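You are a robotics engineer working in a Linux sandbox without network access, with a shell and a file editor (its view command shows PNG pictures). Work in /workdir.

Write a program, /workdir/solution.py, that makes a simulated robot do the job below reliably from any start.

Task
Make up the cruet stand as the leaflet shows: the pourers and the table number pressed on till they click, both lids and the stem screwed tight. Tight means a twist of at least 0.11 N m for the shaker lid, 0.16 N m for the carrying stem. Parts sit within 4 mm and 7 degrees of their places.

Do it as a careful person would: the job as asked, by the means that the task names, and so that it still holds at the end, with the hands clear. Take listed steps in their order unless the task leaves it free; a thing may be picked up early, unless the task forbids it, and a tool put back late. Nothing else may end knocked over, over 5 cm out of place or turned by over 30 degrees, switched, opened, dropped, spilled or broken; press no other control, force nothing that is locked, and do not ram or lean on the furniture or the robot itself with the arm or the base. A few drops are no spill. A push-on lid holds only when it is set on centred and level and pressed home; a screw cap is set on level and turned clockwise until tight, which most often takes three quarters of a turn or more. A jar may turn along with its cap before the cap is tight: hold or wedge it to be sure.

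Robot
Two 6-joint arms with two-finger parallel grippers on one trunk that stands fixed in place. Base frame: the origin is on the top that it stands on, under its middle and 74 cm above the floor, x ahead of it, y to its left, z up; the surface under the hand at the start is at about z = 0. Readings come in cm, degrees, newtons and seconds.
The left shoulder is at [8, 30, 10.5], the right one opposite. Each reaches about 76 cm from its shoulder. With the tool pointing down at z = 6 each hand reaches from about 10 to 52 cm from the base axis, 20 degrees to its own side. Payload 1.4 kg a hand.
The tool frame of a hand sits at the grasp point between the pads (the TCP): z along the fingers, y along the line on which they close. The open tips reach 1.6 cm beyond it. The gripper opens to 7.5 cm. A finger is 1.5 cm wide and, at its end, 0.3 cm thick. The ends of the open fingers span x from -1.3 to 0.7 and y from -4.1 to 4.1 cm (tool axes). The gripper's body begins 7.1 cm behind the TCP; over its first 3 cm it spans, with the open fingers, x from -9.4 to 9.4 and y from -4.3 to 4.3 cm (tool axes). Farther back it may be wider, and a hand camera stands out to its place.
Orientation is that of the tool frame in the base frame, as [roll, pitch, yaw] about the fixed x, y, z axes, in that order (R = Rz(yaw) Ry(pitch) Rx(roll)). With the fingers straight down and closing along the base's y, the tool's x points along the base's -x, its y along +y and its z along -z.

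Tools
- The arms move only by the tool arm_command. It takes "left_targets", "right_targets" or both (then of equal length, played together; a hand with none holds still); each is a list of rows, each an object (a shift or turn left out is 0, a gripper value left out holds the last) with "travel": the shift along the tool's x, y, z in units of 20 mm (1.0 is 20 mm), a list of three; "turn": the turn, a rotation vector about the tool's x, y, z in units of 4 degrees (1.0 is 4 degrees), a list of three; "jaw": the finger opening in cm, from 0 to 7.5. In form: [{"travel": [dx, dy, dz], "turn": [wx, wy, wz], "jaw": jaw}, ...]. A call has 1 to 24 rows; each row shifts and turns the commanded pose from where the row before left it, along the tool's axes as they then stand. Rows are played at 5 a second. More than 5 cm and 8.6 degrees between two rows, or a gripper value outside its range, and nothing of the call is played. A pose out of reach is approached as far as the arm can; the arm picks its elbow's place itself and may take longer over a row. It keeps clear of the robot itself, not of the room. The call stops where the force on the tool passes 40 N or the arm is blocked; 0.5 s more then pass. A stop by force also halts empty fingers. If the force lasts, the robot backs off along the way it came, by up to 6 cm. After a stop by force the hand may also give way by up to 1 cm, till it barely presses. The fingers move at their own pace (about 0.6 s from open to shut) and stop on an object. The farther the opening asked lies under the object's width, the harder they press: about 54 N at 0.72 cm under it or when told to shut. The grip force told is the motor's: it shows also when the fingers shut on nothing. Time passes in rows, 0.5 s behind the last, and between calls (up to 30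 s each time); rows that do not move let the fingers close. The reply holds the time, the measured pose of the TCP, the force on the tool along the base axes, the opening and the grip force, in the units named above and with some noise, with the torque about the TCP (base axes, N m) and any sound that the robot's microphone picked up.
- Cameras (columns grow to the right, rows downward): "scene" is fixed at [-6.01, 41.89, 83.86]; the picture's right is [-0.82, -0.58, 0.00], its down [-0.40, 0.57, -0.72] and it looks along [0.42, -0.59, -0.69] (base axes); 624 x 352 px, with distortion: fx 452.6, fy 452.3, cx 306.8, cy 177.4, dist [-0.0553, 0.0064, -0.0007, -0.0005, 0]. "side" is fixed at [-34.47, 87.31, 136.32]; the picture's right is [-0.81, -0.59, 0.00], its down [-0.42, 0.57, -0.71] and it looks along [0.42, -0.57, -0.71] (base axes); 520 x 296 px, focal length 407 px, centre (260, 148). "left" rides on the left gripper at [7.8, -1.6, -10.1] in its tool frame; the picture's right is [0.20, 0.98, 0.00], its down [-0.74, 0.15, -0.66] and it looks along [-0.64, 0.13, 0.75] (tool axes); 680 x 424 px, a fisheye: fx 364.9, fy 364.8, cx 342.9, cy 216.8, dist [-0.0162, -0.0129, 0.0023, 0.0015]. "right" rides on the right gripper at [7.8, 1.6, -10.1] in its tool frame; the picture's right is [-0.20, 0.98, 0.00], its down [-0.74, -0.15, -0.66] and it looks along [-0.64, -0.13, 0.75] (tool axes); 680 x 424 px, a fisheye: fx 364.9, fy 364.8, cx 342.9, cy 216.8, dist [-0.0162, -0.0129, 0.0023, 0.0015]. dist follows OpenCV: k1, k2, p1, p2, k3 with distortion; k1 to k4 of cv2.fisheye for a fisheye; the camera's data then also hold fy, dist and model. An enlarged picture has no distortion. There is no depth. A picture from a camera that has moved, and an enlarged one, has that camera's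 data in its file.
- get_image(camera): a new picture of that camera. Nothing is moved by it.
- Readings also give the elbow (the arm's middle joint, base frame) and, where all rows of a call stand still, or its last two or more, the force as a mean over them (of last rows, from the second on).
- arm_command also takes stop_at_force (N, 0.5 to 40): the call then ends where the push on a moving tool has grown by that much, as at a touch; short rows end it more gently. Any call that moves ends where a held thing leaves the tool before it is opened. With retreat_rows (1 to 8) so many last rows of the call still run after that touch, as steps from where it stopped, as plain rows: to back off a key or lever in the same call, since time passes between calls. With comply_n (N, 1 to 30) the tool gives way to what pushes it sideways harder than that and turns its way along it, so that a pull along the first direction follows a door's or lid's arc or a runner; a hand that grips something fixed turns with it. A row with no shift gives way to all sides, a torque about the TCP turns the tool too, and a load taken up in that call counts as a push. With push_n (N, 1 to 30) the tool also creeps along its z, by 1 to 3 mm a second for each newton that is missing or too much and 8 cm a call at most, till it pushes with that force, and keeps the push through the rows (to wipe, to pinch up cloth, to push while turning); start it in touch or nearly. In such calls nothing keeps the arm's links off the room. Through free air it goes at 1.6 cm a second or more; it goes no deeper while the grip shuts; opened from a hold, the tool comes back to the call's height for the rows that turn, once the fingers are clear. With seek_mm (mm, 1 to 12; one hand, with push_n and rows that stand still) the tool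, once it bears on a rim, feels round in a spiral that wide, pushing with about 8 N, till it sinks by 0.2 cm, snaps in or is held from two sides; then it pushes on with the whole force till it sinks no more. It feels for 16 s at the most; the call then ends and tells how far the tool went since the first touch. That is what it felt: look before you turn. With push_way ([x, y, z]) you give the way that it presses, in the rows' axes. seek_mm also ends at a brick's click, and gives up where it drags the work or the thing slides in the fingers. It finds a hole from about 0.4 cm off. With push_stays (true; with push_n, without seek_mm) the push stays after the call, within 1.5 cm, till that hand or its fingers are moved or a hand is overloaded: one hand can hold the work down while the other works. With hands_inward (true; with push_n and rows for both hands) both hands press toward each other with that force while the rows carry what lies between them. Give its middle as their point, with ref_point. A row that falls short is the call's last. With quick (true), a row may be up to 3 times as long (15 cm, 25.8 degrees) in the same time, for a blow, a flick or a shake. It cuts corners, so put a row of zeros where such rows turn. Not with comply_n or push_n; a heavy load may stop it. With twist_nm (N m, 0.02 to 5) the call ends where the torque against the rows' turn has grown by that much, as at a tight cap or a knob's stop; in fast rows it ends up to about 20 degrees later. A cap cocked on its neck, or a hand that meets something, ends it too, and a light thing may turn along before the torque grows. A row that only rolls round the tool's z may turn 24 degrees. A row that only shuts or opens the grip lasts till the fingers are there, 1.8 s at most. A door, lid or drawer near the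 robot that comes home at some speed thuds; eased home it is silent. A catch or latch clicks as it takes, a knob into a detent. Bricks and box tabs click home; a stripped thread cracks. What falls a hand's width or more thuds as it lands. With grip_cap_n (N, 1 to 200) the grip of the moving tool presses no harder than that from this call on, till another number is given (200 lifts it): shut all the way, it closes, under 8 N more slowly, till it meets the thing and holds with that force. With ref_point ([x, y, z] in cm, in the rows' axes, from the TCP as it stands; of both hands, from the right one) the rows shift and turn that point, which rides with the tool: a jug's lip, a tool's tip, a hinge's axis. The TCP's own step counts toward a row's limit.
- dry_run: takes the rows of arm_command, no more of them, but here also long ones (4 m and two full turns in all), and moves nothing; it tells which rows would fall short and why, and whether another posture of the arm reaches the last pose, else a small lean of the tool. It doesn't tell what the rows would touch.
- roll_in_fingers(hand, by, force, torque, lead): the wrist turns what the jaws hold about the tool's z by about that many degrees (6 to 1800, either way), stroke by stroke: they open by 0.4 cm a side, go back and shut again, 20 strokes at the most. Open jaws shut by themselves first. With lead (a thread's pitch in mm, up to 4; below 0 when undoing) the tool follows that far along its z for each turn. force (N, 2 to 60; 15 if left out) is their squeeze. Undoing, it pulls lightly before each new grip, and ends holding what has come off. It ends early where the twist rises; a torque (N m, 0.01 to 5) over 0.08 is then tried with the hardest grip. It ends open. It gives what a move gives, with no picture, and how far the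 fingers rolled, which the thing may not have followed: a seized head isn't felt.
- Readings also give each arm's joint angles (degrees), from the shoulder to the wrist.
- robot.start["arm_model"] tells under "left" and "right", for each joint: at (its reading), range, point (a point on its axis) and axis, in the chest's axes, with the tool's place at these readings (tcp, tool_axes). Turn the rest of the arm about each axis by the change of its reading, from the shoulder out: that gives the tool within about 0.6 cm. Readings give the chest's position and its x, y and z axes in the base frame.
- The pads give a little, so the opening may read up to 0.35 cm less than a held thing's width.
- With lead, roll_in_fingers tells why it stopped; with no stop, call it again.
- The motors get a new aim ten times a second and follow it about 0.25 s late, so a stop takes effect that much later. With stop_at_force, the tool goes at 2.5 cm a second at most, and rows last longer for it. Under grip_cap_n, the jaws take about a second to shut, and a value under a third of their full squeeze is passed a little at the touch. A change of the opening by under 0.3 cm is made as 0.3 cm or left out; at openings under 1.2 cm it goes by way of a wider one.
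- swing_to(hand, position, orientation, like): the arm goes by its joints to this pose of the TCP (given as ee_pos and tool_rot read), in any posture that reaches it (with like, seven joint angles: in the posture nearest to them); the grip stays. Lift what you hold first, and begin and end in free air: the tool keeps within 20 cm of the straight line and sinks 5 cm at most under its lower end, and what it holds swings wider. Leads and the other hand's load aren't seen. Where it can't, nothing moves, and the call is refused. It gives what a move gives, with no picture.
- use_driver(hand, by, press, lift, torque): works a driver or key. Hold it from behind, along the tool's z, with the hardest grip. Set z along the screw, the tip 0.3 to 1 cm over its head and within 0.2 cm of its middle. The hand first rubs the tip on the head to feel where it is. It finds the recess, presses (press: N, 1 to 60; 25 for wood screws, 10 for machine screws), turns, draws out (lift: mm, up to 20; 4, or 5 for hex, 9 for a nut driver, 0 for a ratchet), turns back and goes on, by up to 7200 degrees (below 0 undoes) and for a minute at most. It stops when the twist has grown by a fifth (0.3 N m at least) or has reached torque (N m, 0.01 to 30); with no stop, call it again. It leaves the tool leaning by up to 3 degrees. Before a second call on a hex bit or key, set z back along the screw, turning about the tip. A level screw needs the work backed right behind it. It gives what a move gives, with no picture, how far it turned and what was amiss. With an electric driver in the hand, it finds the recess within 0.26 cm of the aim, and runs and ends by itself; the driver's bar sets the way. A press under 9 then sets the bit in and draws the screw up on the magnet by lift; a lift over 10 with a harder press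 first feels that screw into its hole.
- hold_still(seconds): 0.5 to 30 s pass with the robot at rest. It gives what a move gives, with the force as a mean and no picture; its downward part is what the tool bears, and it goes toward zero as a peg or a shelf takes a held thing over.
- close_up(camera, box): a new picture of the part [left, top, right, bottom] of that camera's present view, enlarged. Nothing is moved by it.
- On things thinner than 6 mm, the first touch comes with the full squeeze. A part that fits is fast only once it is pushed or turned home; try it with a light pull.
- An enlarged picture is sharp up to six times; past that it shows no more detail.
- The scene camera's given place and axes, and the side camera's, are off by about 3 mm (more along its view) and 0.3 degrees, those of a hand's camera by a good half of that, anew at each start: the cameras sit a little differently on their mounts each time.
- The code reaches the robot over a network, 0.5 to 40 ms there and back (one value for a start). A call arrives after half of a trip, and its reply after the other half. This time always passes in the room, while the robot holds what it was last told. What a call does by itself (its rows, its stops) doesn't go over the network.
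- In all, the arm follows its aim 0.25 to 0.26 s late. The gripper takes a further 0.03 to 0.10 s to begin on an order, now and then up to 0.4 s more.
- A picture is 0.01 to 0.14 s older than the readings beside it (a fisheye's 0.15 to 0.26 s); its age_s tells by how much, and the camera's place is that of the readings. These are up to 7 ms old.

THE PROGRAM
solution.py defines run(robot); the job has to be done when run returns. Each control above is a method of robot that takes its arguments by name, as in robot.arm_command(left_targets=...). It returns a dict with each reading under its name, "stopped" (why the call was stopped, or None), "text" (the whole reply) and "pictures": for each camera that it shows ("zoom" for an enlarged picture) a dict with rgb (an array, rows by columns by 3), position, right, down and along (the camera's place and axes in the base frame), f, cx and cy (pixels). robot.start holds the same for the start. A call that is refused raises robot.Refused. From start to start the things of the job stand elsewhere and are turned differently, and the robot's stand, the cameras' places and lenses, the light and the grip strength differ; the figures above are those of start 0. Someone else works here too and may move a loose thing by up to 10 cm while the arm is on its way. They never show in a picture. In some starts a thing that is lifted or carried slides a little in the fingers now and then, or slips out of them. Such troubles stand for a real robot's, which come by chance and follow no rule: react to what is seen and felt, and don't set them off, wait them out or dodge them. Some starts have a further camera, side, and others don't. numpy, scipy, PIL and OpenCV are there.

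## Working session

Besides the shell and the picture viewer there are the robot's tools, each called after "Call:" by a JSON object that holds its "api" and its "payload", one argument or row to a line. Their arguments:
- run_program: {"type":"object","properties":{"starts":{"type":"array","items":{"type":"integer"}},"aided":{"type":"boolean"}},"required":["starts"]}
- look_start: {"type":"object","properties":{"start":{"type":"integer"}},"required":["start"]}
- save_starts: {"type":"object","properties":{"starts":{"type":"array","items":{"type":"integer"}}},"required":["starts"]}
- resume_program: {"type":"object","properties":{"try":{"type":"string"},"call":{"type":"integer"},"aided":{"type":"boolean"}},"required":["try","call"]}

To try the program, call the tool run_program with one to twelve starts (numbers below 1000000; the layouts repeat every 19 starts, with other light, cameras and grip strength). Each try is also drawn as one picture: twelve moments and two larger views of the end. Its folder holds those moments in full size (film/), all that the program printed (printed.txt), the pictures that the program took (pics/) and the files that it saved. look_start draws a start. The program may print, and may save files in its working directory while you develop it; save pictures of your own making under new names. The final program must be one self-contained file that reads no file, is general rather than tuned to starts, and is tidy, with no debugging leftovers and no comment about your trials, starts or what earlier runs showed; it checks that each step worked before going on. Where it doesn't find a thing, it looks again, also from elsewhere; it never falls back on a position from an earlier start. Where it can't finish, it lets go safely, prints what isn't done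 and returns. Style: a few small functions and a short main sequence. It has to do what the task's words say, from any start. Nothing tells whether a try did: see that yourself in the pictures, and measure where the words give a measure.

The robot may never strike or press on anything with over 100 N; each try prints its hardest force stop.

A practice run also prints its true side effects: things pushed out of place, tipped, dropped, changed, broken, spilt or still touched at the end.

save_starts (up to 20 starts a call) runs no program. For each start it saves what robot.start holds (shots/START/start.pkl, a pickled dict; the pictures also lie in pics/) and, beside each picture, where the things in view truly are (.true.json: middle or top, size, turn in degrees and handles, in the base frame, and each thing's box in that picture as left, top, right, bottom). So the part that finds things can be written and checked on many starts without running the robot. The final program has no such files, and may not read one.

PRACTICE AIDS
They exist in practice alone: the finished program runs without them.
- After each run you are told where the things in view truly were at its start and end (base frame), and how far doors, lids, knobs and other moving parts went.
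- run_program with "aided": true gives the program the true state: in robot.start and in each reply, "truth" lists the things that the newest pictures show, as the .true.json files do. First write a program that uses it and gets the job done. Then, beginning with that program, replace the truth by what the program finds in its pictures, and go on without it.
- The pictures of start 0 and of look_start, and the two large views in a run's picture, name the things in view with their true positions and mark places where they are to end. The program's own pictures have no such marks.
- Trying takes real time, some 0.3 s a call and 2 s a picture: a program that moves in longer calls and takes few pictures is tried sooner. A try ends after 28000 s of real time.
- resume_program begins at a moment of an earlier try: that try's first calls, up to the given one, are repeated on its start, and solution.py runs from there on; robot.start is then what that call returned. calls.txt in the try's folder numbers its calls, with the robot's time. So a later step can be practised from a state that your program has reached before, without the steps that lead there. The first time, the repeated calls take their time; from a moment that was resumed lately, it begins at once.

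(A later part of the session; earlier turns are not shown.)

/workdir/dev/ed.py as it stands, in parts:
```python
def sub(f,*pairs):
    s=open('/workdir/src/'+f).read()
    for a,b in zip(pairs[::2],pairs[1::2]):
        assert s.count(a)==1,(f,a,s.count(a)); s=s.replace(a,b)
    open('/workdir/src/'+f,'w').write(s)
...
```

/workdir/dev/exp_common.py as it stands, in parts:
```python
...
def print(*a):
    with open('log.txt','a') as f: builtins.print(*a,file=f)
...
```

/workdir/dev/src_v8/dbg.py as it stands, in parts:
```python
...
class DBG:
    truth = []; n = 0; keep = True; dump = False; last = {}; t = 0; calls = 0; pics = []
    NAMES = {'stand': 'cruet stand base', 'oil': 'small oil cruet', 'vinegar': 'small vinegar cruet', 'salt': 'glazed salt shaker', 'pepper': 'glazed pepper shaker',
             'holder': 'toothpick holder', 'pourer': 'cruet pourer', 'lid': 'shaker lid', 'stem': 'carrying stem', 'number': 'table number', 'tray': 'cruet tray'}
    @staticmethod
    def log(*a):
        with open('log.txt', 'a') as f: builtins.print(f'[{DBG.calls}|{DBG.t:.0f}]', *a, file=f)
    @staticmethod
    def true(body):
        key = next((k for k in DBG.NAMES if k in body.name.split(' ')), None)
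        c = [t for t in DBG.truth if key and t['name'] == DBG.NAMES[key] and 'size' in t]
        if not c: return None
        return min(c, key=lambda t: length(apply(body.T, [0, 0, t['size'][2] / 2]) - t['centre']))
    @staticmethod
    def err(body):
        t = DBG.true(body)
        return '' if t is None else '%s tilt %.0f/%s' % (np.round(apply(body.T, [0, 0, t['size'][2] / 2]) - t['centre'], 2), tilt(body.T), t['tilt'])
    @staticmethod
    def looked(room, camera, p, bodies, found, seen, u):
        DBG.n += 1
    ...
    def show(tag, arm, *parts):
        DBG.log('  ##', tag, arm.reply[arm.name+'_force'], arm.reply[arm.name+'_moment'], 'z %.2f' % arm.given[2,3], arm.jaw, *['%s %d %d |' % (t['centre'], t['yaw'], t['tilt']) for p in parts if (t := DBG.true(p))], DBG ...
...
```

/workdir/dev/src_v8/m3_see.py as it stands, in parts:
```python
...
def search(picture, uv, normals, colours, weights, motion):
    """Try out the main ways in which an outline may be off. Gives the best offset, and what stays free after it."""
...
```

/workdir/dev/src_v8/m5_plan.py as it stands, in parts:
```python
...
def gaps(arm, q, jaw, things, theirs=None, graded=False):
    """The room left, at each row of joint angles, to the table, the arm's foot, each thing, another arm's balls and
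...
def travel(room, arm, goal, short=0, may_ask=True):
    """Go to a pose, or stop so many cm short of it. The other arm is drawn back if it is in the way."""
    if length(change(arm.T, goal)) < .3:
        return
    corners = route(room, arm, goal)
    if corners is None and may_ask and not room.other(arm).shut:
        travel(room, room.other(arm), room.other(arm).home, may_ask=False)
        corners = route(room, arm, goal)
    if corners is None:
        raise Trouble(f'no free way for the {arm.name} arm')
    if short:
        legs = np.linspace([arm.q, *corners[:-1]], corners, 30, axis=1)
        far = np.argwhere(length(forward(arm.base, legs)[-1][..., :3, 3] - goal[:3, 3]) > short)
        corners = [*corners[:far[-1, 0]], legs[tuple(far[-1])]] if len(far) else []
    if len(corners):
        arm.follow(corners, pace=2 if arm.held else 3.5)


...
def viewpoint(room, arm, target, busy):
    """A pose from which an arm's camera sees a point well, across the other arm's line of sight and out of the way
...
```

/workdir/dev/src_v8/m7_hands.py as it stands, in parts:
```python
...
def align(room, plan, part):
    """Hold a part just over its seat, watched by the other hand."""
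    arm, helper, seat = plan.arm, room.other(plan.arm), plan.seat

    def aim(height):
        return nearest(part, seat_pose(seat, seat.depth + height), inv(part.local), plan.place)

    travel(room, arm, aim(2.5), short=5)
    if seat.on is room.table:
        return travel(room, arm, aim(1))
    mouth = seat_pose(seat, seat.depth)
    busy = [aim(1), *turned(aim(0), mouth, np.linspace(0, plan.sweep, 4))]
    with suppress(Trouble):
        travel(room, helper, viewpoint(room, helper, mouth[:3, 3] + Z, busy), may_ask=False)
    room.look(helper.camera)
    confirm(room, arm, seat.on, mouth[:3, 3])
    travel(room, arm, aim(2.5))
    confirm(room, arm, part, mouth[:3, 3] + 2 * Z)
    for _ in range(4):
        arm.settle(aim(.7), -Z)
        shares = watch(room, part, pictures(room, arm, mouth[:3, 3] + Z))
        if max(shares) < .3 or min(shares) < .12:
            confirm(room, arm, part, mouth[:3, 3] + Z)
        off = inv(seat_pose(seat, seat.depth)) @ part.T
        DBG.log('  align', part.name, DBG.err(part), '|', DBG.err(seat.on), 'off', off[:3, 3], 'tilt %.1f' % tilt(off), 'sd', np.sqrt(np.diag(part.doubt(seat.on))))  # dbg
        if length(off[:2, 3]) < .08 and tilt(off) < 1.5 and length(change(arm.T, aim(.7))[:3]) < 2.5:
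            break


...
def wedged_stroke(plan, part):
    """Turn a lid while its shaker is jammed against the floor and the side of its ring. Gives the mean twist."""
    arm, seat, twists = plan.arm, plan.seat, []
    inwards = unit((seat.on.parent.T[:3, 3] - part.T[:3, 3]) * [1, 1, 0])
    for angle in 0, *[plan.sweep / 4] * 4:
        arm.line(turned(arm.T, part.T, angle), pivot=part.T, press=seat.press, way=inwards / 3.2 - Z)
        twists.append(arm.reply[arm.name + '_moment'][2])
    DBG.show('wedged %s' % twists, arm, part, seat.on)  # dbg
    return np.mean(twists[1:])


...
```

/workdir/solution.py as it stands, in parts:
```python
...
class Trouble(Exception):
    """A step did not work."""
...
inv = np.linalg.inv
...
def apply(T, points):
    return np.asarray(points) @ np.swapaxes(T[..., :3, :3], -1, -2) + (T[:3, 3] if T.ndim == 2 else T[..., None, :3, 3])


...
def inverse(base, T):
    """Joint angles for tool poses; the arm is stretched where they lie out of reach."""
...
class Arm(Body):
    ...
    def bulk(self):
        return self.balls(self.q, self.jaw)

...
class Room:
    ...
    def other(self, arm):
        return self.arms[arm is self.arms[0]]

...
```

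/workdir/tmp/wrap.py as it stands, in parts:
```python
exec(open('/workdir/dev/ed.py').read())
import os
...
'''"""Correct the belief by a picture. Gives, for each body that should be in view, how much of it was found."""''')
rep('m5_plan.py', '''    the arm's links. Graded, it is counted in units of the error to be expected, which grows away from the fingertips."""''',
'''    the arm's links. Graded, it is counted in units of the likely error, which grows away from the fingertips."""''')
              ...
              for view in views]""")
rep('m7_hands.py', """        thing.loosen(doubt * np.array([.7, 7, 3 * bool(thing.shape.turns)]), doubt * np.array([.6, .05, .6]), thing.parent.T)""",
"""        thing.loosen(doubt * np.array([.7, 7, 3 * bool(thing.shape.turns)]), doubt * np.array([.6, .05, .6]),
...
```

View /workdir/tmp/m.png

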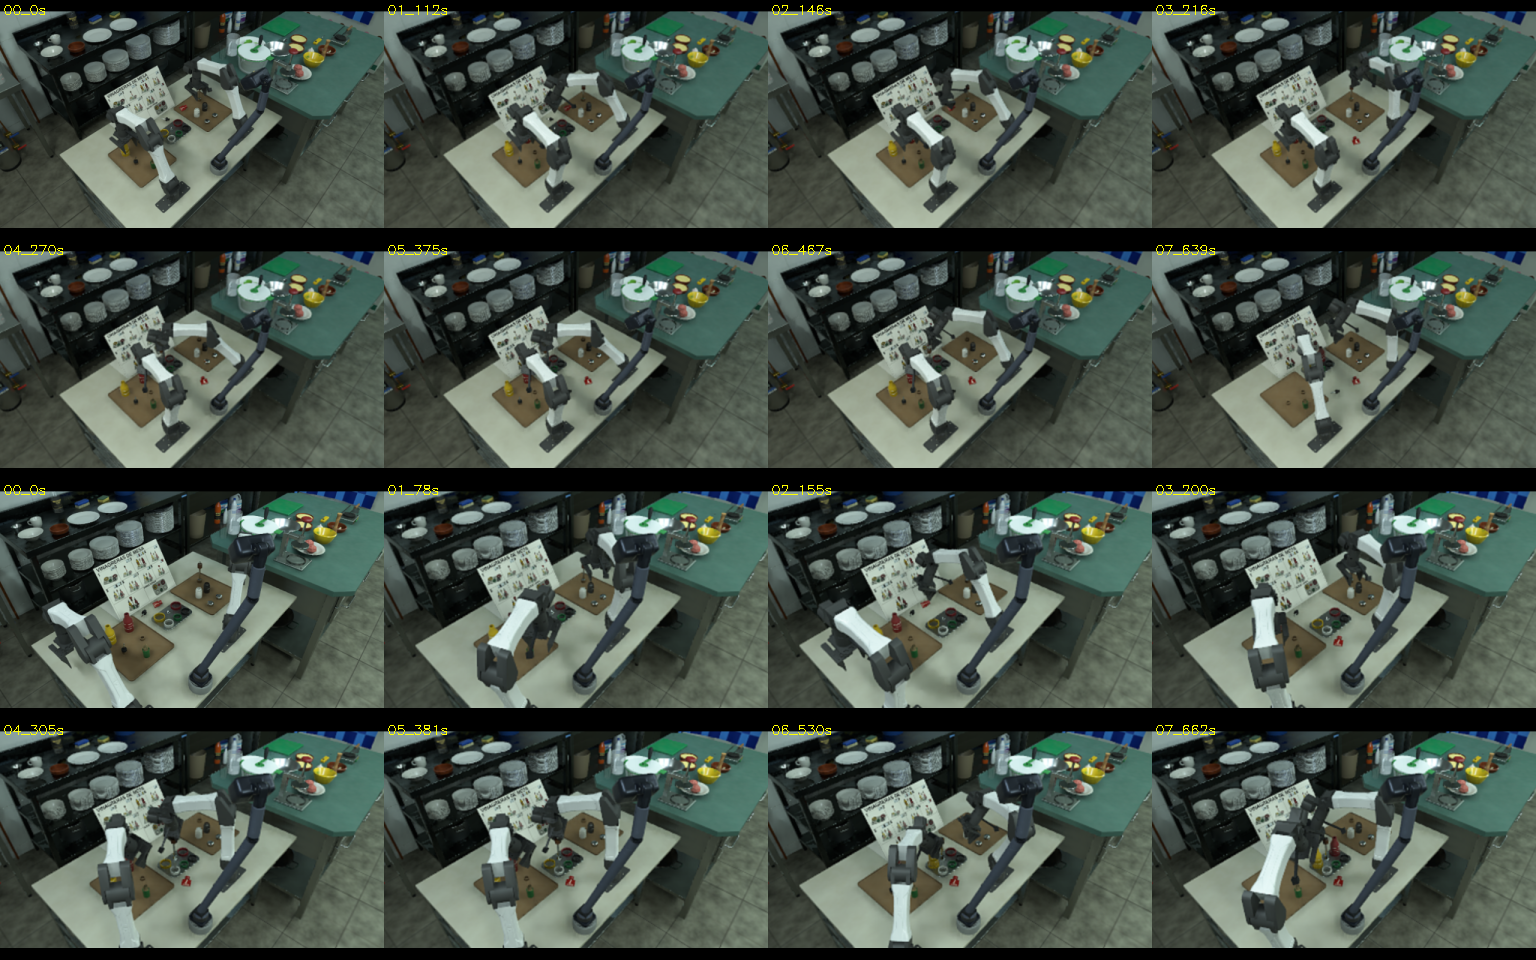

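```bash
cd /workdir; python3 - <<'EOF'
exec(open('/workdir/dev/ed.py').read())
sub('m7_hands.py', """        twists.append(arm.reply[arm.name + '_moment'][2])
""", """        twists.append(arm.reply[arm.name + '_moment'][2])
        DBG.show('  wedge step', arm, part, seat.on)  # dbg
""", """    with suppress(Trouble):
        travel(room, helper, viewpoint(room, helper, mouth[:3, 3] + Z, busy), may_ask=False)
""", """    with suppress(Trouble):
        travel(room, helper, viewpoint(room, helper, mouth[:3, 3] + Z, busy), may_ask=False)
    DBG.log('  helper', helper.name, helper.q, apply(inv(helper.camera.T), mouth[:3, 3]), helper.shy)  # dbg
""")
sub('m5_plan.py', """    if corners is None:
        raise Trouble(f'no free""", """    if corners is None:
        DBG.noway(room, arm, goal)  # dbg
        raise Trouble(f'no free""")
sub('dbg.py', """    @staticmethod
    def final(room):""", """    @staticmethod
    def noway(room, arm, goal):
        ends = np.array([arm.q, inverse(arm.base, goal)]); g = gaps(arm, ends, arm.jaw, room.things, room.other(arm).bulk())
        names = ['table', 'foot'] + [t.name for t in room.things if t is not arm.held] + ['other', 'self']
        DBG.log('  NOWAY', arm.name, *ends.round(), [[(n, round(x, 1)) for n, x in zip(names, r.tolist()) if x < 2.5] for r in g])
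        with open('noway.pkl', 'ab') as f: pickle.dump((DBG.calls, arm.name, goal, [(t.name, t.T, t.parent.name) for t in room.things], [(a.q, a.jaw, a.shy, a.held and a.held.name) for a in room.arms]), f)
    @staticmethod
    def final(room):""")
EOF
./build.sh; python3 -m py_compile solution.py; cat tmp/sum.sh; cat tmp/lid.py
```

```text
#!/bin/bash
for d in "$@"; do echo "== $d"; grep -E 'PLAN|TROUBLE' $d/log.txt | sed -E 's/\[([0-9]+)\|[0-9]+\]/\1/; s/ +\[.*//; s/PLAN //; s/TROUBLE/!!/; s/ (stand|oil cruet|vinegar cruet|salt shaker|pepper shaker|stem) *$/ >/; s/first /1/; s/second /2/; s/toothpick |table | cruet| shaker|the //g; s/right /r/; s/left /l/; s/did not go into its place/nogo/; s/is not where it was/missing/; s/ 0 >/>/' | awk '{t=$0; sub(/^[0-9]+ /,"",t); if(t==p){printf "+"}else{printf "; %s", $0}; p=t} END {print ""}' | cut -c1-1100; done
import sys,re,numpy as np
for f in sys.argv[1:]:
    cur=None; out=[]
    for l in open(f+'/log.txt'):
        if 'PLAN' in l:
            cur=None
            if ' lid ' in l: w=l.split(); cur=dict(n=w[2],arm=w[5],lean=w[6],sweep=int(w[7]),r=[],m=[]); out.append(cur)
        elif cur and re.search('## (turned|wedged)',l):
            y=re.findall(r'\] (-?\d+) \d+ \|',l)
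            if len(y)==2: cur['r'].append(int(y[0])-int(y[1]))
            if 'wedged' in l: cur['m'].append(round(np.mean(eval(re.search(r'wedged (\[.*?\])',l)[1])[1:]),2).item()); cur['F']=re.search(r'\] (\[.*?\])',l[l.index('wedged'):])[1]
    for c in out:
        if c['r']:
            r=np.unwrap(c['r'],period=360); print(f[-7:],c['n'],c['arm'],c['lean'],c['sweep'],'total',r[0]+c['sweep']-r[-1],(r[-7:]-r[-1]).astype(int),c['m'][-5:],c.get('F'))
```

Call:
{"api": "run_program", "payload": {
  "starts": [134,133],
  "aided": true
}}

```text
start 134: the program ran to its end; ended at 1597 s after 1009 calls; force stops 0; side effects: none; picture: runs/024_start134/film.png
truly, at the start (base frame, cm): cruet stand base middle [38.0, -22.5, 1.3], turned -90.0 degrees; small oil cruet middle [45.8, 9.7, 5.7], turned -90.0 degrees; small vinegar cruet middle [47.9, -1.0, 5.7], turned -116.0 degrees; glazed salt shaker middle [37.9, -41.7, 3.4], turned 52.0 degrees; glazed pepper shaker middle [36.6, -53.7, 3.4], turned -92.0 degrees; toothpick holder middle [26.9, 4.1, 3.7], turned -90.0 degrees; cruet pourer middle [35.8, 9.6, 3.3], turned -90.0 degrees; cruet pourer middle [49.3, -16.7, 1.3], turned -6.0 degrees; shaker lid middle [27.9, -45.4, 1.4], turned -92.0 degrees; shaker lid middle [27.6, -53.4, 1.4], turned -92.0 degrees; carrying stem middle [45.9, -59.1, 7.6], turned -92.0 degrees; table number middle [49.4, -25.4, 0.9], turned -137.0 degrees; cruet tray middle [37.2, -52.7, 1.1], turned -92.0 degrees; cruet tray middle [36.9, 4.6, 0.9], turned -90.0 degrees; spray arm tray middle [30.0, 20.5, -24.4], turned -90.0 degrees; burger press plunger middle [6.0, -97.0, 30.2], slid to -0.0 (shut 0.0, open 8.5)
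truly, at the end (base frame, cm): cruet stand base middle [38.1, -22.5, 1.3], turned -90.0 degrees; small oil cruet middle [41.0, -16.3, 6.2], turned -94.0 degrees; small vinegar cruet middle [41.1, -28.8, 6.2], turned -105.0 degrees; glazed salt shaker middle [34.4, -16.3, 3.9], turned 23.0 degrees; glazed pepper shaker middle [34.2, -28.6, 3.9], turned -93.0 degrees; toothpick holder middle [34.2, -22.6, 4.2], turned -127.0 degrees; cruet pourer middle [41.0, -16.3, 13.0], turned -123.0 degrees; cruet pourer middle [41.1, -28.8, 13.0], turned 180.0 degrees; shaker lid middle [34.4, -16.3, 6.9], turned 107.0 degrees; shaker lid middle [34.2, -28.6, 6.9], turned 83.0 degrees; carrying stem middle [41.1, -22.5, 8.6], turned -24.0 degrees; table number middle [41.1, -22.5, 17.1], turned 89.0 degrees; cruet tray middle [37.2, -52.7, 1.1], turned -92.0 degrees; cruet tray middle [36.9, 4.6, 0.9], turned -90.0 degrees; leaflet middle [64.7, -22.7, 13.3], turned -89.0 degrees
truly, parts that move: burger press plunger slides from 0 (shut) to 85 (open) mm: -0 at the start, -0 to -0 on the way, -0 at the end; salad spinner basket turns from 0 (shut) to 360 (open) degrees: -0 at the start, -0 to -0 on the way, -0 at the end

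start 133: the program ran to its end; ended at 1598 s after 984 calls; force stops 0; side effects: none; picture: runs/024_start133/film.png
truly, at the start (base frame, cm): cruet stand base middle [38.0, -22.5, 1.3], turned -90.0 degrees; small oil cruet middle [46.3, 10.1, 5.7], turned -88.0 degrees; small vinegar cruet middle [46.7, -0.9, 5.7], turned -88.0 degrees; glazed salt shaker middle [37.0, -40.7, 3.4], turned -134.0 degrees; glazed pepper shaker middle [37.5, -51.0, 3.4], turned -90.0 degrees; toothpick holder middle [27.5, 4.0, 3.7], turned -88.0 degrees; cruet pourer middle [36.3, 9.8, 3.3], turned -88.0 degrees; cruet pourer middle [46.2, -7.2, 1.7], turned 49.0 degrees; shaker lid middle [28.5, -43.0, 1.4], turned -90.0 degrees; shaker lid middle [28.5, -51.0, 1.4], turned -90.0 degrees; carrying stem middle [47.0, -56.0, 7.6], turned -90.0 degrees; table number middle [43.3, -43.3, 1.3], turned 104.0 degrees; cruet tray middle [38.0, -50.0, 1.1], turned -90.0 degrees; cruet tray middle [37.5, 4.8, 0.9], turned -88.0 degrees
truly, at the end (base frame, cm): cruet stand base middle [38.0, -22.5, 1.3], turned -90.0 degrees; small oil cruet middle [40.9, -16.3, 6.2], turned -92.0 degrees; small vinegar cruet middle [41.1, -28.7, 6.2], turned -125.0 degrees; glazed salt shaker middle [34.3, -16.4, 3.9], turned 158.0 degrees; glazed pepper shaker middle [34.2, -28.6, 3.9], turned -123.0 degrees; toothpick holder middle [34.1, -22.6, 4.2], turned -126.0 degrees; cruet pourer middle [40.9, -16.3, 13.0], turned -118.0 degrees; cruet pourer middle [41.1, -28.7, 13.0], turned -135.0 degrees; shaker lid middle [34.3, -16.4, 6.9], turned 84.0 degrees; shaker lid middle [34.2, -28.6, 6.9], turned 91.0 degrees; carrying stem middle [41.0, -22.5, 8.6], turned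 -34.0 degrees; table number middle [41.0, -22.5, 17.1], turned 90.0 degrees; cruet tray middle [38.1, -50.1, 1.1], turned -90.0 degrees; cruet tray middle [37.5, 4.8, 0.9], turned -88.0 degrees; leaflet middle [64.5, -22.5, 13.3], turned -90.0 degrees
```

```bash
cd /workdir/runs; ../tmp/sum.sh 024_*; python3 ../tmp/lid.py 024_*; grep -E "wedge|NOWAY|helper" 024_start134/log.txt | cut -c1-230
```

```text
== 024_start133
; 35 2pourer 19.4 l90 0; 70 number 21.1 r110 0; 93 stem 4.5 r40 120 >; 242 oil 2.2 l45>; 279 vinegar 4.7 r-25>; 332 1pourer 2.9 r25>; 381 2pourer 8.8 r-45>; 437 salt 2.6 r40>; 477 pepper 2.9 r40>; 524 1lid 27.2 r0 60 >; 654 2lid 19.8 r-5 30 >; 890 holder 5.2 r45>; 940 number 11.6 r75>
== 024_start134
; 24 2pourer 12.1 r-65 0; 53 number 23.2 r-80 0; 76 stem 4.4 r35 120 >; 230 oil 2.3 l45>; 279 vinegar 4.4 r50>; 323 1pourer 2.8 r25>; 381 2pourer 8.1 r60>; 420 salt 2.5 r45>; 456 pepper 2.9 r40>; 503 1lid 15.9 r-10 45 >; 662 2lid 21.5 r-10 30 >; 887 holder 5.3 r45>; 939 number 14.2 l90>; 984 number 3.1 r35>
tart133 first right 0 60 total 542 [249 192 134  79  23   0   0] [0.07, 0.19, 0.22] [-3.2, 6.9, 24.1]
tart133 second right -5 30 total 541 [89 61 34 12  0  0  0] [0.05, 0.09, 0.15, 0.16, 0.16] [-3.0, -6.9, 23.9]
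tart134 first right -10 45 total 542 [194 151 108  64  24   1   0] [0.08, 0.14, 0.17] [-5.6, 5.1, 24.9]
tart134 second right -10 30 total 541 [72 44 26  7  0  0  0] [0.02, 0.07, 0.14, 0.18, 0.15] [-2.2, -5.4, 23.4]
[95|210]   helper left [-55.88   2.59   1.72  50.77  -2.2    3.11] [ -0.16 -10.24  41.07] 0.0
[247|473]   helper right [-15.22 -11.66  20.46  70.67  33.25 -71.48] [-0.07 -8.34 33.49] 0.0
[299|556]   helper left [-48.59  17.66 -15.99  56.59 -14.44  21.45] [-0.46 -9.7  41.26] 0.0
[341|618]   helper left [-48.3   -1.27 -15.19  72.21  -6.51   8.88] [-0.35 -9.74 40.82] 0.0
[396|689]   helper left [-48.61  -1.   -15.38  72.25  -6.46   8.89] [-7.95 -7.99 50.5 ] 0
[436|743]   helper left [-29.86   3.17  -1.29  68.54 -29.57  55.17] [ -0.13 -10.4   40.81] 0.0
[471|785]   helper left [-45.46  17.94 -16.85  62.29 -24.4   38.71] [ 0.37 -9.98 41.06] 0.0
[522|856]   helper left [-77.54  -6.18  -0.58  66.59  17.65 -28.2 ] [-0.3  -9.77 41.07] 0.0
[633|1026]   ##   wedge step [-2.6, 5.9, 24.0] [0.07, -0.04, 0.03] z 7.28 3.62 [34.3, -16.5, 6.9] -144 0 | [34.3, -16.5, 3.9] 69 0 | [0.98 0.23 0.11] tilt 1/0
[634|1027]   ##   wedge step [-4.2, 4.7, 22.7] [0.03, -0.17, 0.08] z 7.13 3.62 [34.3, -16.5, 6.9] -155 1 | [34.3, -16.5, 3.9] 68 1 | [0.98 0.23 0.11] tilt 1/1
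[635|1029]   ##   wedge step [-3.7, 6.5, 24.7] [-0.03, -0.04, 0.11] z 7.13 3.62 [34.3, -16.5, 6.9] -165 1 | [34.3, -16.5, 3.9] 68 1 | [0.98 0.23 0.11] tilt 1/1
[636|1030]   ##   wedge step [-5.7, 6.0, 24.4] [0.07, -0.08, 0.05] z 7.27 3.62 [34.3, -16.5, 6.9] -175 1 | [34.3, -16.4, 3.9] 68 1 | [0.98 0.23 0.11] tilt 1/1
[637|1032]   ##   wedge step [-5.6, 7.2, 24.0] [-0.01, -0.08, 0.09] z 7.33 3.62 [34.3, -16.5, 6.9] 175 1 | [34.3, -16.4, 3.9] 67 1 | [0.98 0.23 0.11] tilt 1/1
[637|1032]   ## wedged [0.03, 0.08, 0.11, 0.05, 0.09] [-5.6, 7.2, 24.0] [-0.01, -0.08, 0.09] z 7.33 3.62 [34.3, -16.5, 6.9] 175 1 | [34.3, -16.4, 3.9] 67 1 | [0.98 0.23 0.11] tilt 1/1
[644|1041]   ##   wedge step [-1.5, 4.8, 20.0] [0.11, -0.04, 0.02] z 7.42 3.65 [34.3, -16.5, 6.9] 175 0 | [34.3, -16.5, 3.9] 68 0 | [0.97 0.2  0.07] tilt 1/0
[645|1043]   ##   wedge step [-3.5, 4.6, 21.4] [0.14, -0.07, 0.11] z 7.24 3.65 [34.4, -16.5, 6.9] 164 1 | [34.3, -16.4, 3.9] 66 0 | [0.87 0.2  0.07] tilt 1/1
[646|1044]   ##   wedge step [-5.0, 5.3, 22.2] [0.12, -0.1, 0.09] z 7.44 3.65 [34.4, -16.4, 6.9] 155 1 | [34.4, -16.4, 3.9] 62 1 | [0.87 0.1  0.07] tilt 1/1
[647|1046]   ##   wedge step [-6.1, 5.9, 23.3] [0.1, -0.1, 0.19] z 7.62 3.65 [34.4, -16.4, 6.9] 145 1 | [34.4, -16.4, 3.9] 60 1 | [0.87 0.1  0.07] tilt 1/1
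[648|1048]   ##   wedge step [-5.1, 5.6, 22.4] [0.05, -0.07, 0.17] z 7.67 3.65 [34.5, -16.3, 6.9] 136 1 | [34.4, -16.3, 3.9] 51 1 | [ 0.77 -0.    0.07] tilt 1/1
[648|1048]   ## wedged [0.02, 0.11, 0.09, 0.19, 0.17] [-5.1, 5.6, 22.4] [0.05, -0.07, 0.17] z 7.67 3.65 [34.5, -16.3, 6.9] 136 1 | [34.4, -16.3, 3.9] 51 1 | [ 0.77 -0.    0.07] tilt 1/1
[655|1057]   ##   wedge step [-4.7, 3.2, 20.9] [0.12, -0.23, 0.15] z 7.20 3.68 [34.4, -16.4, 6.9] 136 1 | [34.4, -16.3, 3.9] 51 1 | [0.93 0.23 0.06] tilt 0/1
[656|1058]   ##   wedge step [-4.0, 5.3, 22.0] [0.06, -0.11, 0.12] z 7.00 3.7 [34.4, -16.4, 6.9] 131 1 | [34.4, -16.3, 3.9] 46 1 | [0.93 0.23 0.06] tilt 0/1
[657|1060]   ##   wedge step [-3.5, 4.8, 23.1] [0.11, -0.08, 0.17] z 6.93 3.66 [34.4, -16.4, 6.9] 127 1 | [34.4, -16.3, 3.9] 42 1 | [0.93 0.23 0.06] tilt 0/1
[658|1062]   ##   wedge step [-5.0, 4.6, 23.9] [0.18, -0.15, 0.2] z 6.95 3.66 [34.4, -16.3, 6.9] 117 0 | [34.4, -16.3, 3.9] 33 0 | [0.93 0.13 0.06] tilt 0/0
[659|1063]   ##   wedge step [-5.6, 5.1, 24.9] [0.19, -0.12, 0.19] z 7.11 3.66 [34.5, -16.3, 6.9] 108 1 | [34.4, -16.3, 3.9] 24 0 | [0.83 0.13 0.06] tilt 0/1
[659|1063]   ## wedged [0.15, 0.12, 0.17, 0.2, 0.19] [-5.6, 5.1, 24.9] [0.19, -0.12, 0.19] z 7.11 3.66 [34.5, -16.3, 6.9] 108 1 | [34.4, -16.3, 3.9] 24 0 | [0.83 0.13 0.06] tilt 0/1
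[678|1099]   helper left [-77.89  -5.8   -0.65  66.25  18.07 -28.39] [-10.21  -9.14  48.06] 0
[825|1325]   ##   wedge step [-5.0, -6.0, 23.9] [-0.1, -0.06, 0.0] z 7.73 3.65 [34.2, -28.7, 6.9] -152 0 | [34.2, -28.7, 3.9] -40 0 | [1.   0.22 0.12] tilt 1/0
[826|1326]   ##   wedge step [-1.5, -6.4, 24.9] [-0.07, 0.09, 0.02] z 7.66 3.63 [34.4, -28.4, 7.0] -158 4 | [34.3, -28.6, 4.0] -40 4 | [ 0.8  -0.08  0.02] tilt 1/4
[827|1328]   ##   wedge step [-1.2, -5.6, 22.7] [-0.1, 0.0, 0.04] z 7.52 3.62 [34.6, -28.0, 7.1] -165 8 | [34.4, -28.4, 4.1] -40 8 | [ 0.6  -0.48 -0.08] tilt 1/8
[828|1330]   ##   wedge step [-1.5, -5.4, 22.3] [-0.16, 0.01, 0.01] z 7.32 3.62 [34.8, -27.8, 7.1] -171 11 | [34.5, -28.3, 4.2] -38 11 | [ 0.4  -0.68 -0.08] tilt 1/11
[829|1331]   ##   wedge step [-1.8, -5.7, 20.7] [-0.17, 0.08, 0.04] z 7.18 3.63 [35.1, -27.4, 7.1] -178 18 | [34.6, -28.2, 4.3] -38 18 | [ 0.1  -1.08 -0.08] tilt 1/18
[829|1331]   ## wedged [0.0, 0.02, 0.04, 0.01, 0.04] [-1.8, -5.7, 20.7] [-0.17, 0.08, 0.04] z 7.18 3.63 [35.1, -27.4, 7.1] -178 18 | [34.6, -28.2, 4.3] -38 18 | [ 0.1  -1.08 -0.08] tilt 1/18
[836|1340]   ##   wedge step [-2.9, -5.5, 22.4] [-0.12, -0.05, -0.01] z 7.78 3.68 [34.2, -28.7, 6.9] -176 0 | [34.2, -28.7, 3.9] -38 0 | [1.   0.22 0.12] tilt 1/0
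[837|1342]   ##   wedge step [-1.7, -6.3, 23.2] [0.0, -0.01, 0.0] z 7.51 3.65 [34.2, -28.6, 6.9] 180 1 | [34.2, -28.6, 3.9] -38 1 | [1.   0.12 0.12] tilt 1/1
[838|1344]   ##   wedge step [-1.2, -5.1, 24.2] [-0.1, -0.04, 0.06] z 7.38 3.65 [34.3, -28.6, 6.9] 174 1 | [34.2, -28.6, 3.9] -38 1 | [0.9  0.12 0.12] tilt 1/1
[839|1345]   ##   wedge step [-1.8, -4.5, 22.4] [-0.09, -0.13, -0.01] z 7.20 3.65 [34.3, -28.5, 6.9] 167 2 | [34.3, -28.6, 4.0] -38 2 | [0.9  0.02 0.12] tilt 1/2
[840|1347]   ##   wedge step [-2.0, -5.8, 22.4] [-0.03, -0.04, 0.05] z 6.99 3.63 [34.5, -28.3, 7.0] 163 5 | [34.4, -28.5, 4.0] -39 5 | [ 0.7  -0.18  0.02] tilt 1/5
[840|1347]   ## wedged [-0.01, 0.0, 0.06, -0.01, 0.05] [-2.0, -5.8, 22.4] [-0.03, -0.04, 0.05] z 6.99 3.63 [34.5, -28.3, 7.0] 163 5 | [34.4, -28.5, 4.0] -39 5 | [ 0.7  -0.18  0.02] tilt 1/5
[847|1356]   ##   wedge step [-2.7, -5.9, 23.0] [-0.08, 0.0, 0.01] z 7.76 3.62 [34.2, -28.8, 6.9] 163 0 | [34.2, -28.8, 3.9] -38 0 | [0.98 0.36 0.1 ] tilt 1/0
[848|1357]   ##   wedge step [-2.8, -5.0, 22.1] [-0.06, -0.01, 0.02] z 7.62 3.63 [34.2, -28.6, 6.9] 157 0 | [34.1, -28.6, 3.9] -42 0 | [0.98 0.16 0.1 ] tilt 1/0
[849|1359]   ##   wedge step [-1.7, -6.0, 23.0] [-0.05, -0.06, 0.11] z 7.47 3.63 [34.2, -28.6, 6.9] 152 0 | [34.2, -28.6, 3.9] -42 0 | [0.98 0.16 0.1 ] tilt 1/0
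[850|1360]   ##   wedge step [-1.6, -6.0, 22.3] [-0.02, -0.02, 0.08] z 7.24 3.63 [34.2, -28.6, 6.9] 146 0 | [34.2, -28.6, 3.9] -42 0 | [0.98 0.16 0.1 ] tilt 1/0
[851|1362]   ##   wedge step [-2.2, -6.8, 24.1] [-0.07, -0.09, 0.08] z 6.97 3.62 [34.2, -28.6, 6.9] 140 0 | [34.2, -28.6, 3.9] -43 0 | [0.98 0.16 0.1 ] tilt 1/0
[851|1362]   ## wedged [0.01, 0.02, 0.11, 0.08, 0.08] [-2.2, -6.8, 24.1] [-0.07, -0.09, 0.08] z 6.97 3.62 [34.2, -28.6, 6.9] 140 0 | [34.2, -28.6, 3.9] -43 0 | [0.98 0.16 0.1 ] tilt 1/0
[858|1370]   ##   wedge step [-4.8, -5.2, 22.9] [-0.06, 0.01, -0.07] z 7.55 3.66 [34.3, -28.6, 6.9] 141 1 | [34.3, -28.6, 3.9] -43 1 | [0.9  0.23 0.06] tilt 1/1
[859|1372]   ##   wedge step [-3.0, -5.8, 21.9] [-0.05, -0.09, 0.06] z 7.20 3.63 [34.3, -28.5, 6.9] 139 1 | [34.3, -28.5, 3.9] -44 1 | [0.9  0.13 0.06] tilt 1/1
[860|1374]   ##   wedge step [-3.3, -7.3, 24.2] [-0.12, -0.24, 0.15] z 7.04 3.63 [34.3, -28.5, 6.9] 134 1 | [34.3, -28.5, 3.9] -45 1 | [0.9  0.13 0.06] tilt 1/1
[861|1375]   ##   wedge step [-2.9, -6.6, 24.7] [-0.09, -0.21, 0.2] z 6.81 3.63 [34.3, -28.5, 6.9] 129 1 | [34.3, -28.5, 3.9] -46 1 | [0.9  0.13 0.06] tilt 1/1
[862|1377]   ##   wedge step [-4.7, -7.8, 25.9] [-0.23, -0.3, 0.15] z 6.67 3.63 [34.3, -28.5, 6.9] 124 1 | [34.3, -28.6, 3.9] -52 1 | [0.9  0.13 0.06] tilt 1/1
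[862|1377]   ## wedged [-0.07, 0.06, 0.15, 0.2, 0.15] [-4.7, -7.8, 25.9] [-0.23, -0.3, 0.15] z 6.67 3.63 [34.3, -28.5, 6.9] 124 1 | [34.3, -28.6, 3.9] -52 1 | [0.9  0.13 0.06] tilt 1/1
[869|1386]   ##   wedge step [-3.2, -4.9, 21.8] [-0.04, -0.06, -0.01] z 7.54 3.63 [34.2, -28.6, 6.9] 123 0 | [34.2, -28.6, 3.9] -53 0 | [1.07 0.27 0.04] tilt 1/0
[870|1387]   ##   wedge step [-2.9, -5.3, 23.9] [-0.02, -0.08, 0.17] z 7.44 3.63 [34.2, -28.6, 6.9] 117 0 | [34.2, -28.6, 3.9] -59 0 | [1.07 0.27 0.04] tilt 1/0
[871|1389]   ##   wedge step [-2.5, -5.6, 23.1] [-0.05, -0.08, 0.17] z 7.36 3.63 [34.2, -28.6, 6.9] 111 0 | [34.2, -28.6, 3.9] -64 0 | [1.07 0.27 0.04] tilt 1/0
[872|1390]   ##   wedge step [-2.7, -6.4, 23.6] [-0.06, -0.06, 0.22] z 7.18 3.63 [34.2, -28.6, 6.9] 106 0 | [34.2, -28.6, 3.9] -70 0 | [1.07 0.27 0.04] tilt 1/0
[873|1392]   ##   wedge step [-1.6, -6.4, 23.3] [-0.07, -0.03, 0.16] z 6.96 3.65 [34.2, -28.6, 6.9] 100 0 | [34.2, -28.6, 3.9] -76 0 | [1.07 0.27 0.04] tilt 1/0
[873|1392]   ## wedged [-0.01, 0.17, 0.17, 0.22, 0.16] [-1.6, -6.4, 23.3] [-0.07, -0.03, 0.16] z 6.96 3.65 [34.2, -28.6, 6.9] 100 0 | [34.2, -28.6, 3.9] -76 0 | [1.07 0.27 0.04] tilt 1/0
[880|1400]   ##   wedge step [-3.4, -6.0, 23.5] [-0.07, 0.04, -0.02] z 7.69 3.62 [34.2, -28.6, 6.9] 101 0 | [34.2, -28.6, 3.9] -75 0 | [1.01 0.24 0.04] tilt 1/0
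[881|1402]   ##   wedge step [-2.0, -6.4, 23.4] [-0.07, 0.01, 0.14] z 7.47 3.63 [34.2, -28.6, 6.9] 98 0 | [34.2, -28.6, 3.9] -78 0 | [1.01 0.24 0.04] tilt 1/0
[882|1403]   ##   wedge step [-3.0, -6.1, 24.1] [-0.12, -0.09, 0.18] z 7.26 3.63 [34.2, -28.6, 6.9] 93 0 | [34.2, -28.6, 3.9] -83 0 | [1.01 0.24 0.04] tilt 1/0
[883|1405]   ##   wedge step [-2.3, -6.3, 23.2] [-0.02, 0.11, 0.13] z 6.90 3.63 [34.2, -28.5, 6.9] 87 0 | [34.2, -28.5, 3.9] -88 0 | [1.01 0.14 0.04] tilt 1/0
[884|1406]   ##   wedge step [-2.2, -5.4, 23.4] [-0.05, 0.02, 0.16] z 6.68 3.6 [34.2, -28.6, 6.9] 83 0 | [34.2, -28.6, 3.9] -93 0 | [1.01 0.24 0.04] tilt 1/0
[884|1406]   ## wedged [-0.02, 0.14, 0.18, 0.13, 0.16] [-2.2, -5.4, 23.4] [-0.05, 0.02, 0.16] z 6.68 3.6 [34.2, -28.6, 6.9] 83 0 | [34.2, -28.6, 3.9] -93 0 | [1.01 0.24 0.04] tilt 1/0
[906|1454]   helper left [-67.97  -4.63   8.86  51.59   4.08  -6.5 ] [ 0.63 -9.6  41.34] 0.0
[955|1529]   helper right [-24.69  -9.77   1.99  81.69  -0.77   1.08] [22.73 -5.55 17.69] 0.0
```

```bash
cd /workdir/runs; cat > ../tmp/tip.py <<'EOF'
import sys,re,numpy as np
for f in sys.argv[1:]:
    cur=None; out=[]
    for l in open(f+'/log.txt'):
        if 'PLAN' in l:
            cur=None
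            if ' lid ' in l: w=l.split(); cur=dict(n=w[2],arm=w[5],lean=w[6],sweep=int(w[7]),t=[],z=[],m=[],z0=[]); out.append(cur)
        elif cur and '## turned' in l:
            cur['z0'].append(float(re.search(r' z (\S+)',l)[1]))
        elif cur and '## wedged' in l:
            y=re.findall(r'\] -?\d+ (\d+) \|',l)
            cur['t'].append(int(y[-1])); cur['z'].append(float(re.search(r' z (\S+)',l)[1]))
            cur['m'].append(round(np.mean(eval(re.search(r'wedged (\[.*?\])',l)[1])[1:]),2).item()); cur['F']=re.search(r'\] (\[.*?\])',l[l.index('wedged'):])[1]
    for c in out:
        if c['t']: print(f[:3],f[9:],c['n'][:3],c['arm'][0],c['lean'],c['sweep'],'tilt',*c['t'],'dz %.1f'%(np.mean(c['z'])-np.mean(c['z0'][-3:])),'M %.2f'%max(c['m']),c['F'])
EOF
python3 ../tmp/tip.py 02[0124]_* 019_* | awk '{m=0; for(i=8;i<=NF && $i!="dz";i++) if($i>m) m=$i; print m, $0}' | sort -n -r | awk 'NR<=22 || NR%6==0'; python3 ../tmp/tip.py 02[0124]_* 019_* | wc -l; cat ../src/x_resume.py
```

```text
18 024 134 sec r -10 30 tilt 18 5 0 1 0 0 dz -0.7 M 0.18 [-2.2, -5.4, 23.4]
9 022 129 sec r -10 30 tilt 4 9 7 1 1 0 1 dz -0.5 M 0.16 [-2.7, -6.7, 23.4]
7 021 101 fir r -5 45 tilt 7 1 1 dz -0.4 M 0.15 [-3.5, 6.0, 22.6]
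6 021 110 sec r -10 30 tilt 0 1 0 6 1 dz -0.5 M 0.15 [-4.2, -7.2, 24.3]
6 020 93 sec r -5 60 tilt 6 3 1 dz -0.6 M 0.17 [-5.4, -6.8, 22.9]
6 020 85 sec r -5 30 tilt 1 1 0 6 0 0 dz -0.5 M 0.12 [-4.9, -6.9, 21.8]
5 020 78 sec r -5 30 tilt 5 0 0 0 0 0 dz -0.6 M 0.19 [-5.2, -6.9, 22.3]
4 022 126 sec r -5 45 tilt 4 0 0 dz -0.4 M 0.19 [-3.7, -6.4, 21.8]
4 021 95 fir r -10 45 tilt 4 0 0 dz -0.7 M 0.19 [-5.6, 4.1, 23.2]
4 021 111 sec r -5 60 tilt 1 2 1 4 dz -0.6 M 0.18 [-5.3, -6.9, 22.9]
3 022 125 sec r -10 30 tilt 1 1 1 1 3 1 dz -0.5 M 0.16 [-5.2, -7.2, 23.7]
3 022 124 fir r -10 45 tilt 3 0 1 0 dz -0.6 M 0.17 [-4.5, 4.9, 22.0]
3 022 101 fir r -10 60 tilt 3 1 1 dz -0.4 M 0.16 [-4.1, 5.3, 21.7]
3 021 98 sec r -10 45 tilt 0 2 3 1 1 dz -0.4 M 0.12 [-4.4, -8.3, 23.0]
3 020 89 sec r -10 30 tilt 3 1 1 1 0 0 1 dz -0.5 M 0.18 [-0.2, -7.0, 23.8]
3 020 82 sec r -5 30 tilt 0 1 0 3 0 2 dz -0.5 M 0.14 [-5.5, -5.4, 23.2]
3 019 67 fir r 0 45 tilt 1 1 1 1 3 dz -0.4 M 0.17 [-3.7, 6.7, 24.0]
3 019 60 sec r -5 60 tilt 3 1 2 1 1 1 1 dz -0.9 M 0.14 [-4.9, -7.7, 22.6]
2 022 131 sec r -5 60 tilt 0 1 2 dz -0.3 M 0.16 [-4.8, -8.2, 23.3]
2 022 124 sec r -5 30 tilt 2 1 1 1 0 0 dz -0.6 M 0.21 [-3.6, -6.3, 22.8]
2 022 118 sec r 35 75 tilt 0 1 1 2 1 dz -0.6 M 0.13 [-5.1, -8.2, 23.8]
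2 022 115 sec r -5 30 tilt 1 0 1 0 2 0 dz -0.5 M 0.17 [-3.9, -6.7, 24.5]
2 021 111 fir r -10 30 tilt 2 0 0 1 0 1 1 dz -0.5 M 0.17 [-5.2, 3.7, 21.7]
2 019 71 sec r -5 45 tilt 2 1 2 1 dz -0.3 M 0.22 [-6.8, -6.8, 26.0]
1 024 133 sec r -5 30 tilt 1 1 0 0 1 0 dz -0.5 M 0.16 [-3.0, -6.9, 23.9]
1 022 119 fir r -10 60 tilt 1 1 0 dz -0.6 M 0.18 [-6.4, 5.9, 22.9]
1 021 98 fir r -5 45 tilt 1 0 0 dz -0.7 M 0.16 [-6.1, 4.6, 23.4]
1 021 109 fir r -5 75 tilt 1 1 1 dz -0.3 M 0.20 [-4.7, 4.8, 23.1]
1 020 92 fir l 35 90 tilt 1 1 1 dz -0.6 M 0.19 [-4.3, 6.9, 23.3]
1 020 84 sec r 10 45 tilt 0 1 0 0 dz -0.5 M 0.17 [-4.7, -6.4, 24.1]
1 019 60 fir r 35 60 tilt 1 1 0 1 dz -0.7 M 0.22 [-5.2, 2.4, 21.9]
0 022 118 fir r -10 60 tilt 0 0 0 dz -0.2 M 0.18 [-5.7, 5.7, 22.9]
0 020 81 sec r -10 30 tilt 0 0 0 0 0 0 dz -0.6 M 0.20 [-2.2, -6.3, 22.6]
86


def revive(robot, back=()):
    """Dev only: rebuild the room from the truth."""
    for hand in back:
        robot.arm_command(**{hand + '_targets': [dict(travel=[0, 0, -.6])] * 5 + [{}]})
    start = dict(robot.hold_still(seconds=.5)); start['pictures'] = {}
    robot = DBG.wrap(robot)
    for c in 'left', 'right', 'scene':
        start['pictures'][c] = robot.get_image(camera=c)['pictures'][c]
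    start['arm_model'] = {h: {'point': [[6, y, 0]]} for h, y in (('left', 30), ('right', -30))}
    start['chest position'] = [0, 0, 10.5]
    type(robot).start = start
    room = Room(robot)
    things = {}

    def add():
        for name, shape in KINDS.items():
            if name in things:
                continue
            if name == 'leaflet':
                if 'stand' not in things: continue
                T = things['stand'].T @ pose(29 * Y, (17, 0, 0)); doubt = spread(1, (1, 2, .3))
            else:
                key = next(k for k in DBG.NAMES if k in name.split(' '))
                c = sorted([t for t in DBG.truth if t['name'] == DBG.NAMES[key] and 'size' in t and not any(b.shape is shape and length(middle(shape, b.T) - t['centre']) < 2 for b in things.values())], key=lambda t: (-t['centre'][2] // 3, -t['centre'][1]))
                if not c: continue
                t = c[0]
                T = shift(*t['centre']) @ spin(Z, t['yaw'] + (90 if t['tilt'] < 45 else -90)) @ spin(Y, t['tilt'] * (t['tilt'] > 45)) @ shift(z=-t['size'][2] / 2)
                doubt = spread((.3, .3, 1), (.1, .1, .05)) if t['tilt'] < 45 else spread(5, .2)
            things[name] = Body(room.table, T, doubt, shape, name); room.things.append(things[name])
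    add()
    for arm in room.arms:
        arm.line(shift(z=max(0, 20 - arm.T[2, 3])) @ arm.T, pace=1.5)
    for c in 'left', 'right', 'scene':
        robot.get_image(camera=c)
    add()
    for arm in room.arms:
        travel(room, arm, arm.lookout(heading(np.array([38, -12, 0]) - arm.base) + 20 * arm.side))
        for c in arm.name, 'scene':
            robot.get_image(camera=c)
        add()
    for part, seat in steps(things):
        if seated(part, seat, 3):
            part.attach(seat.on)
        elif part.shape.socket and not lying(part.T):
            room.things.append(Body(part, np.eye(4), np.zeros(6), part.shape.socket, 'socket'))
    for k in range(2):
        for arm in room.arms:
            travel(room, arm, arm.lookout(heading(things['stand'].T[:3, 3] - arm.base) + 15 * k * arm.side)); room.look(arm.camera)
        room.look(room.scene, things['stand'].T[:3, 3], 20)
    DBG.log('revived', [(n, DBG.err(t), t.parent.name) for n, t in things.items() if n != 'leaflet'][:3])
    return room, things
```

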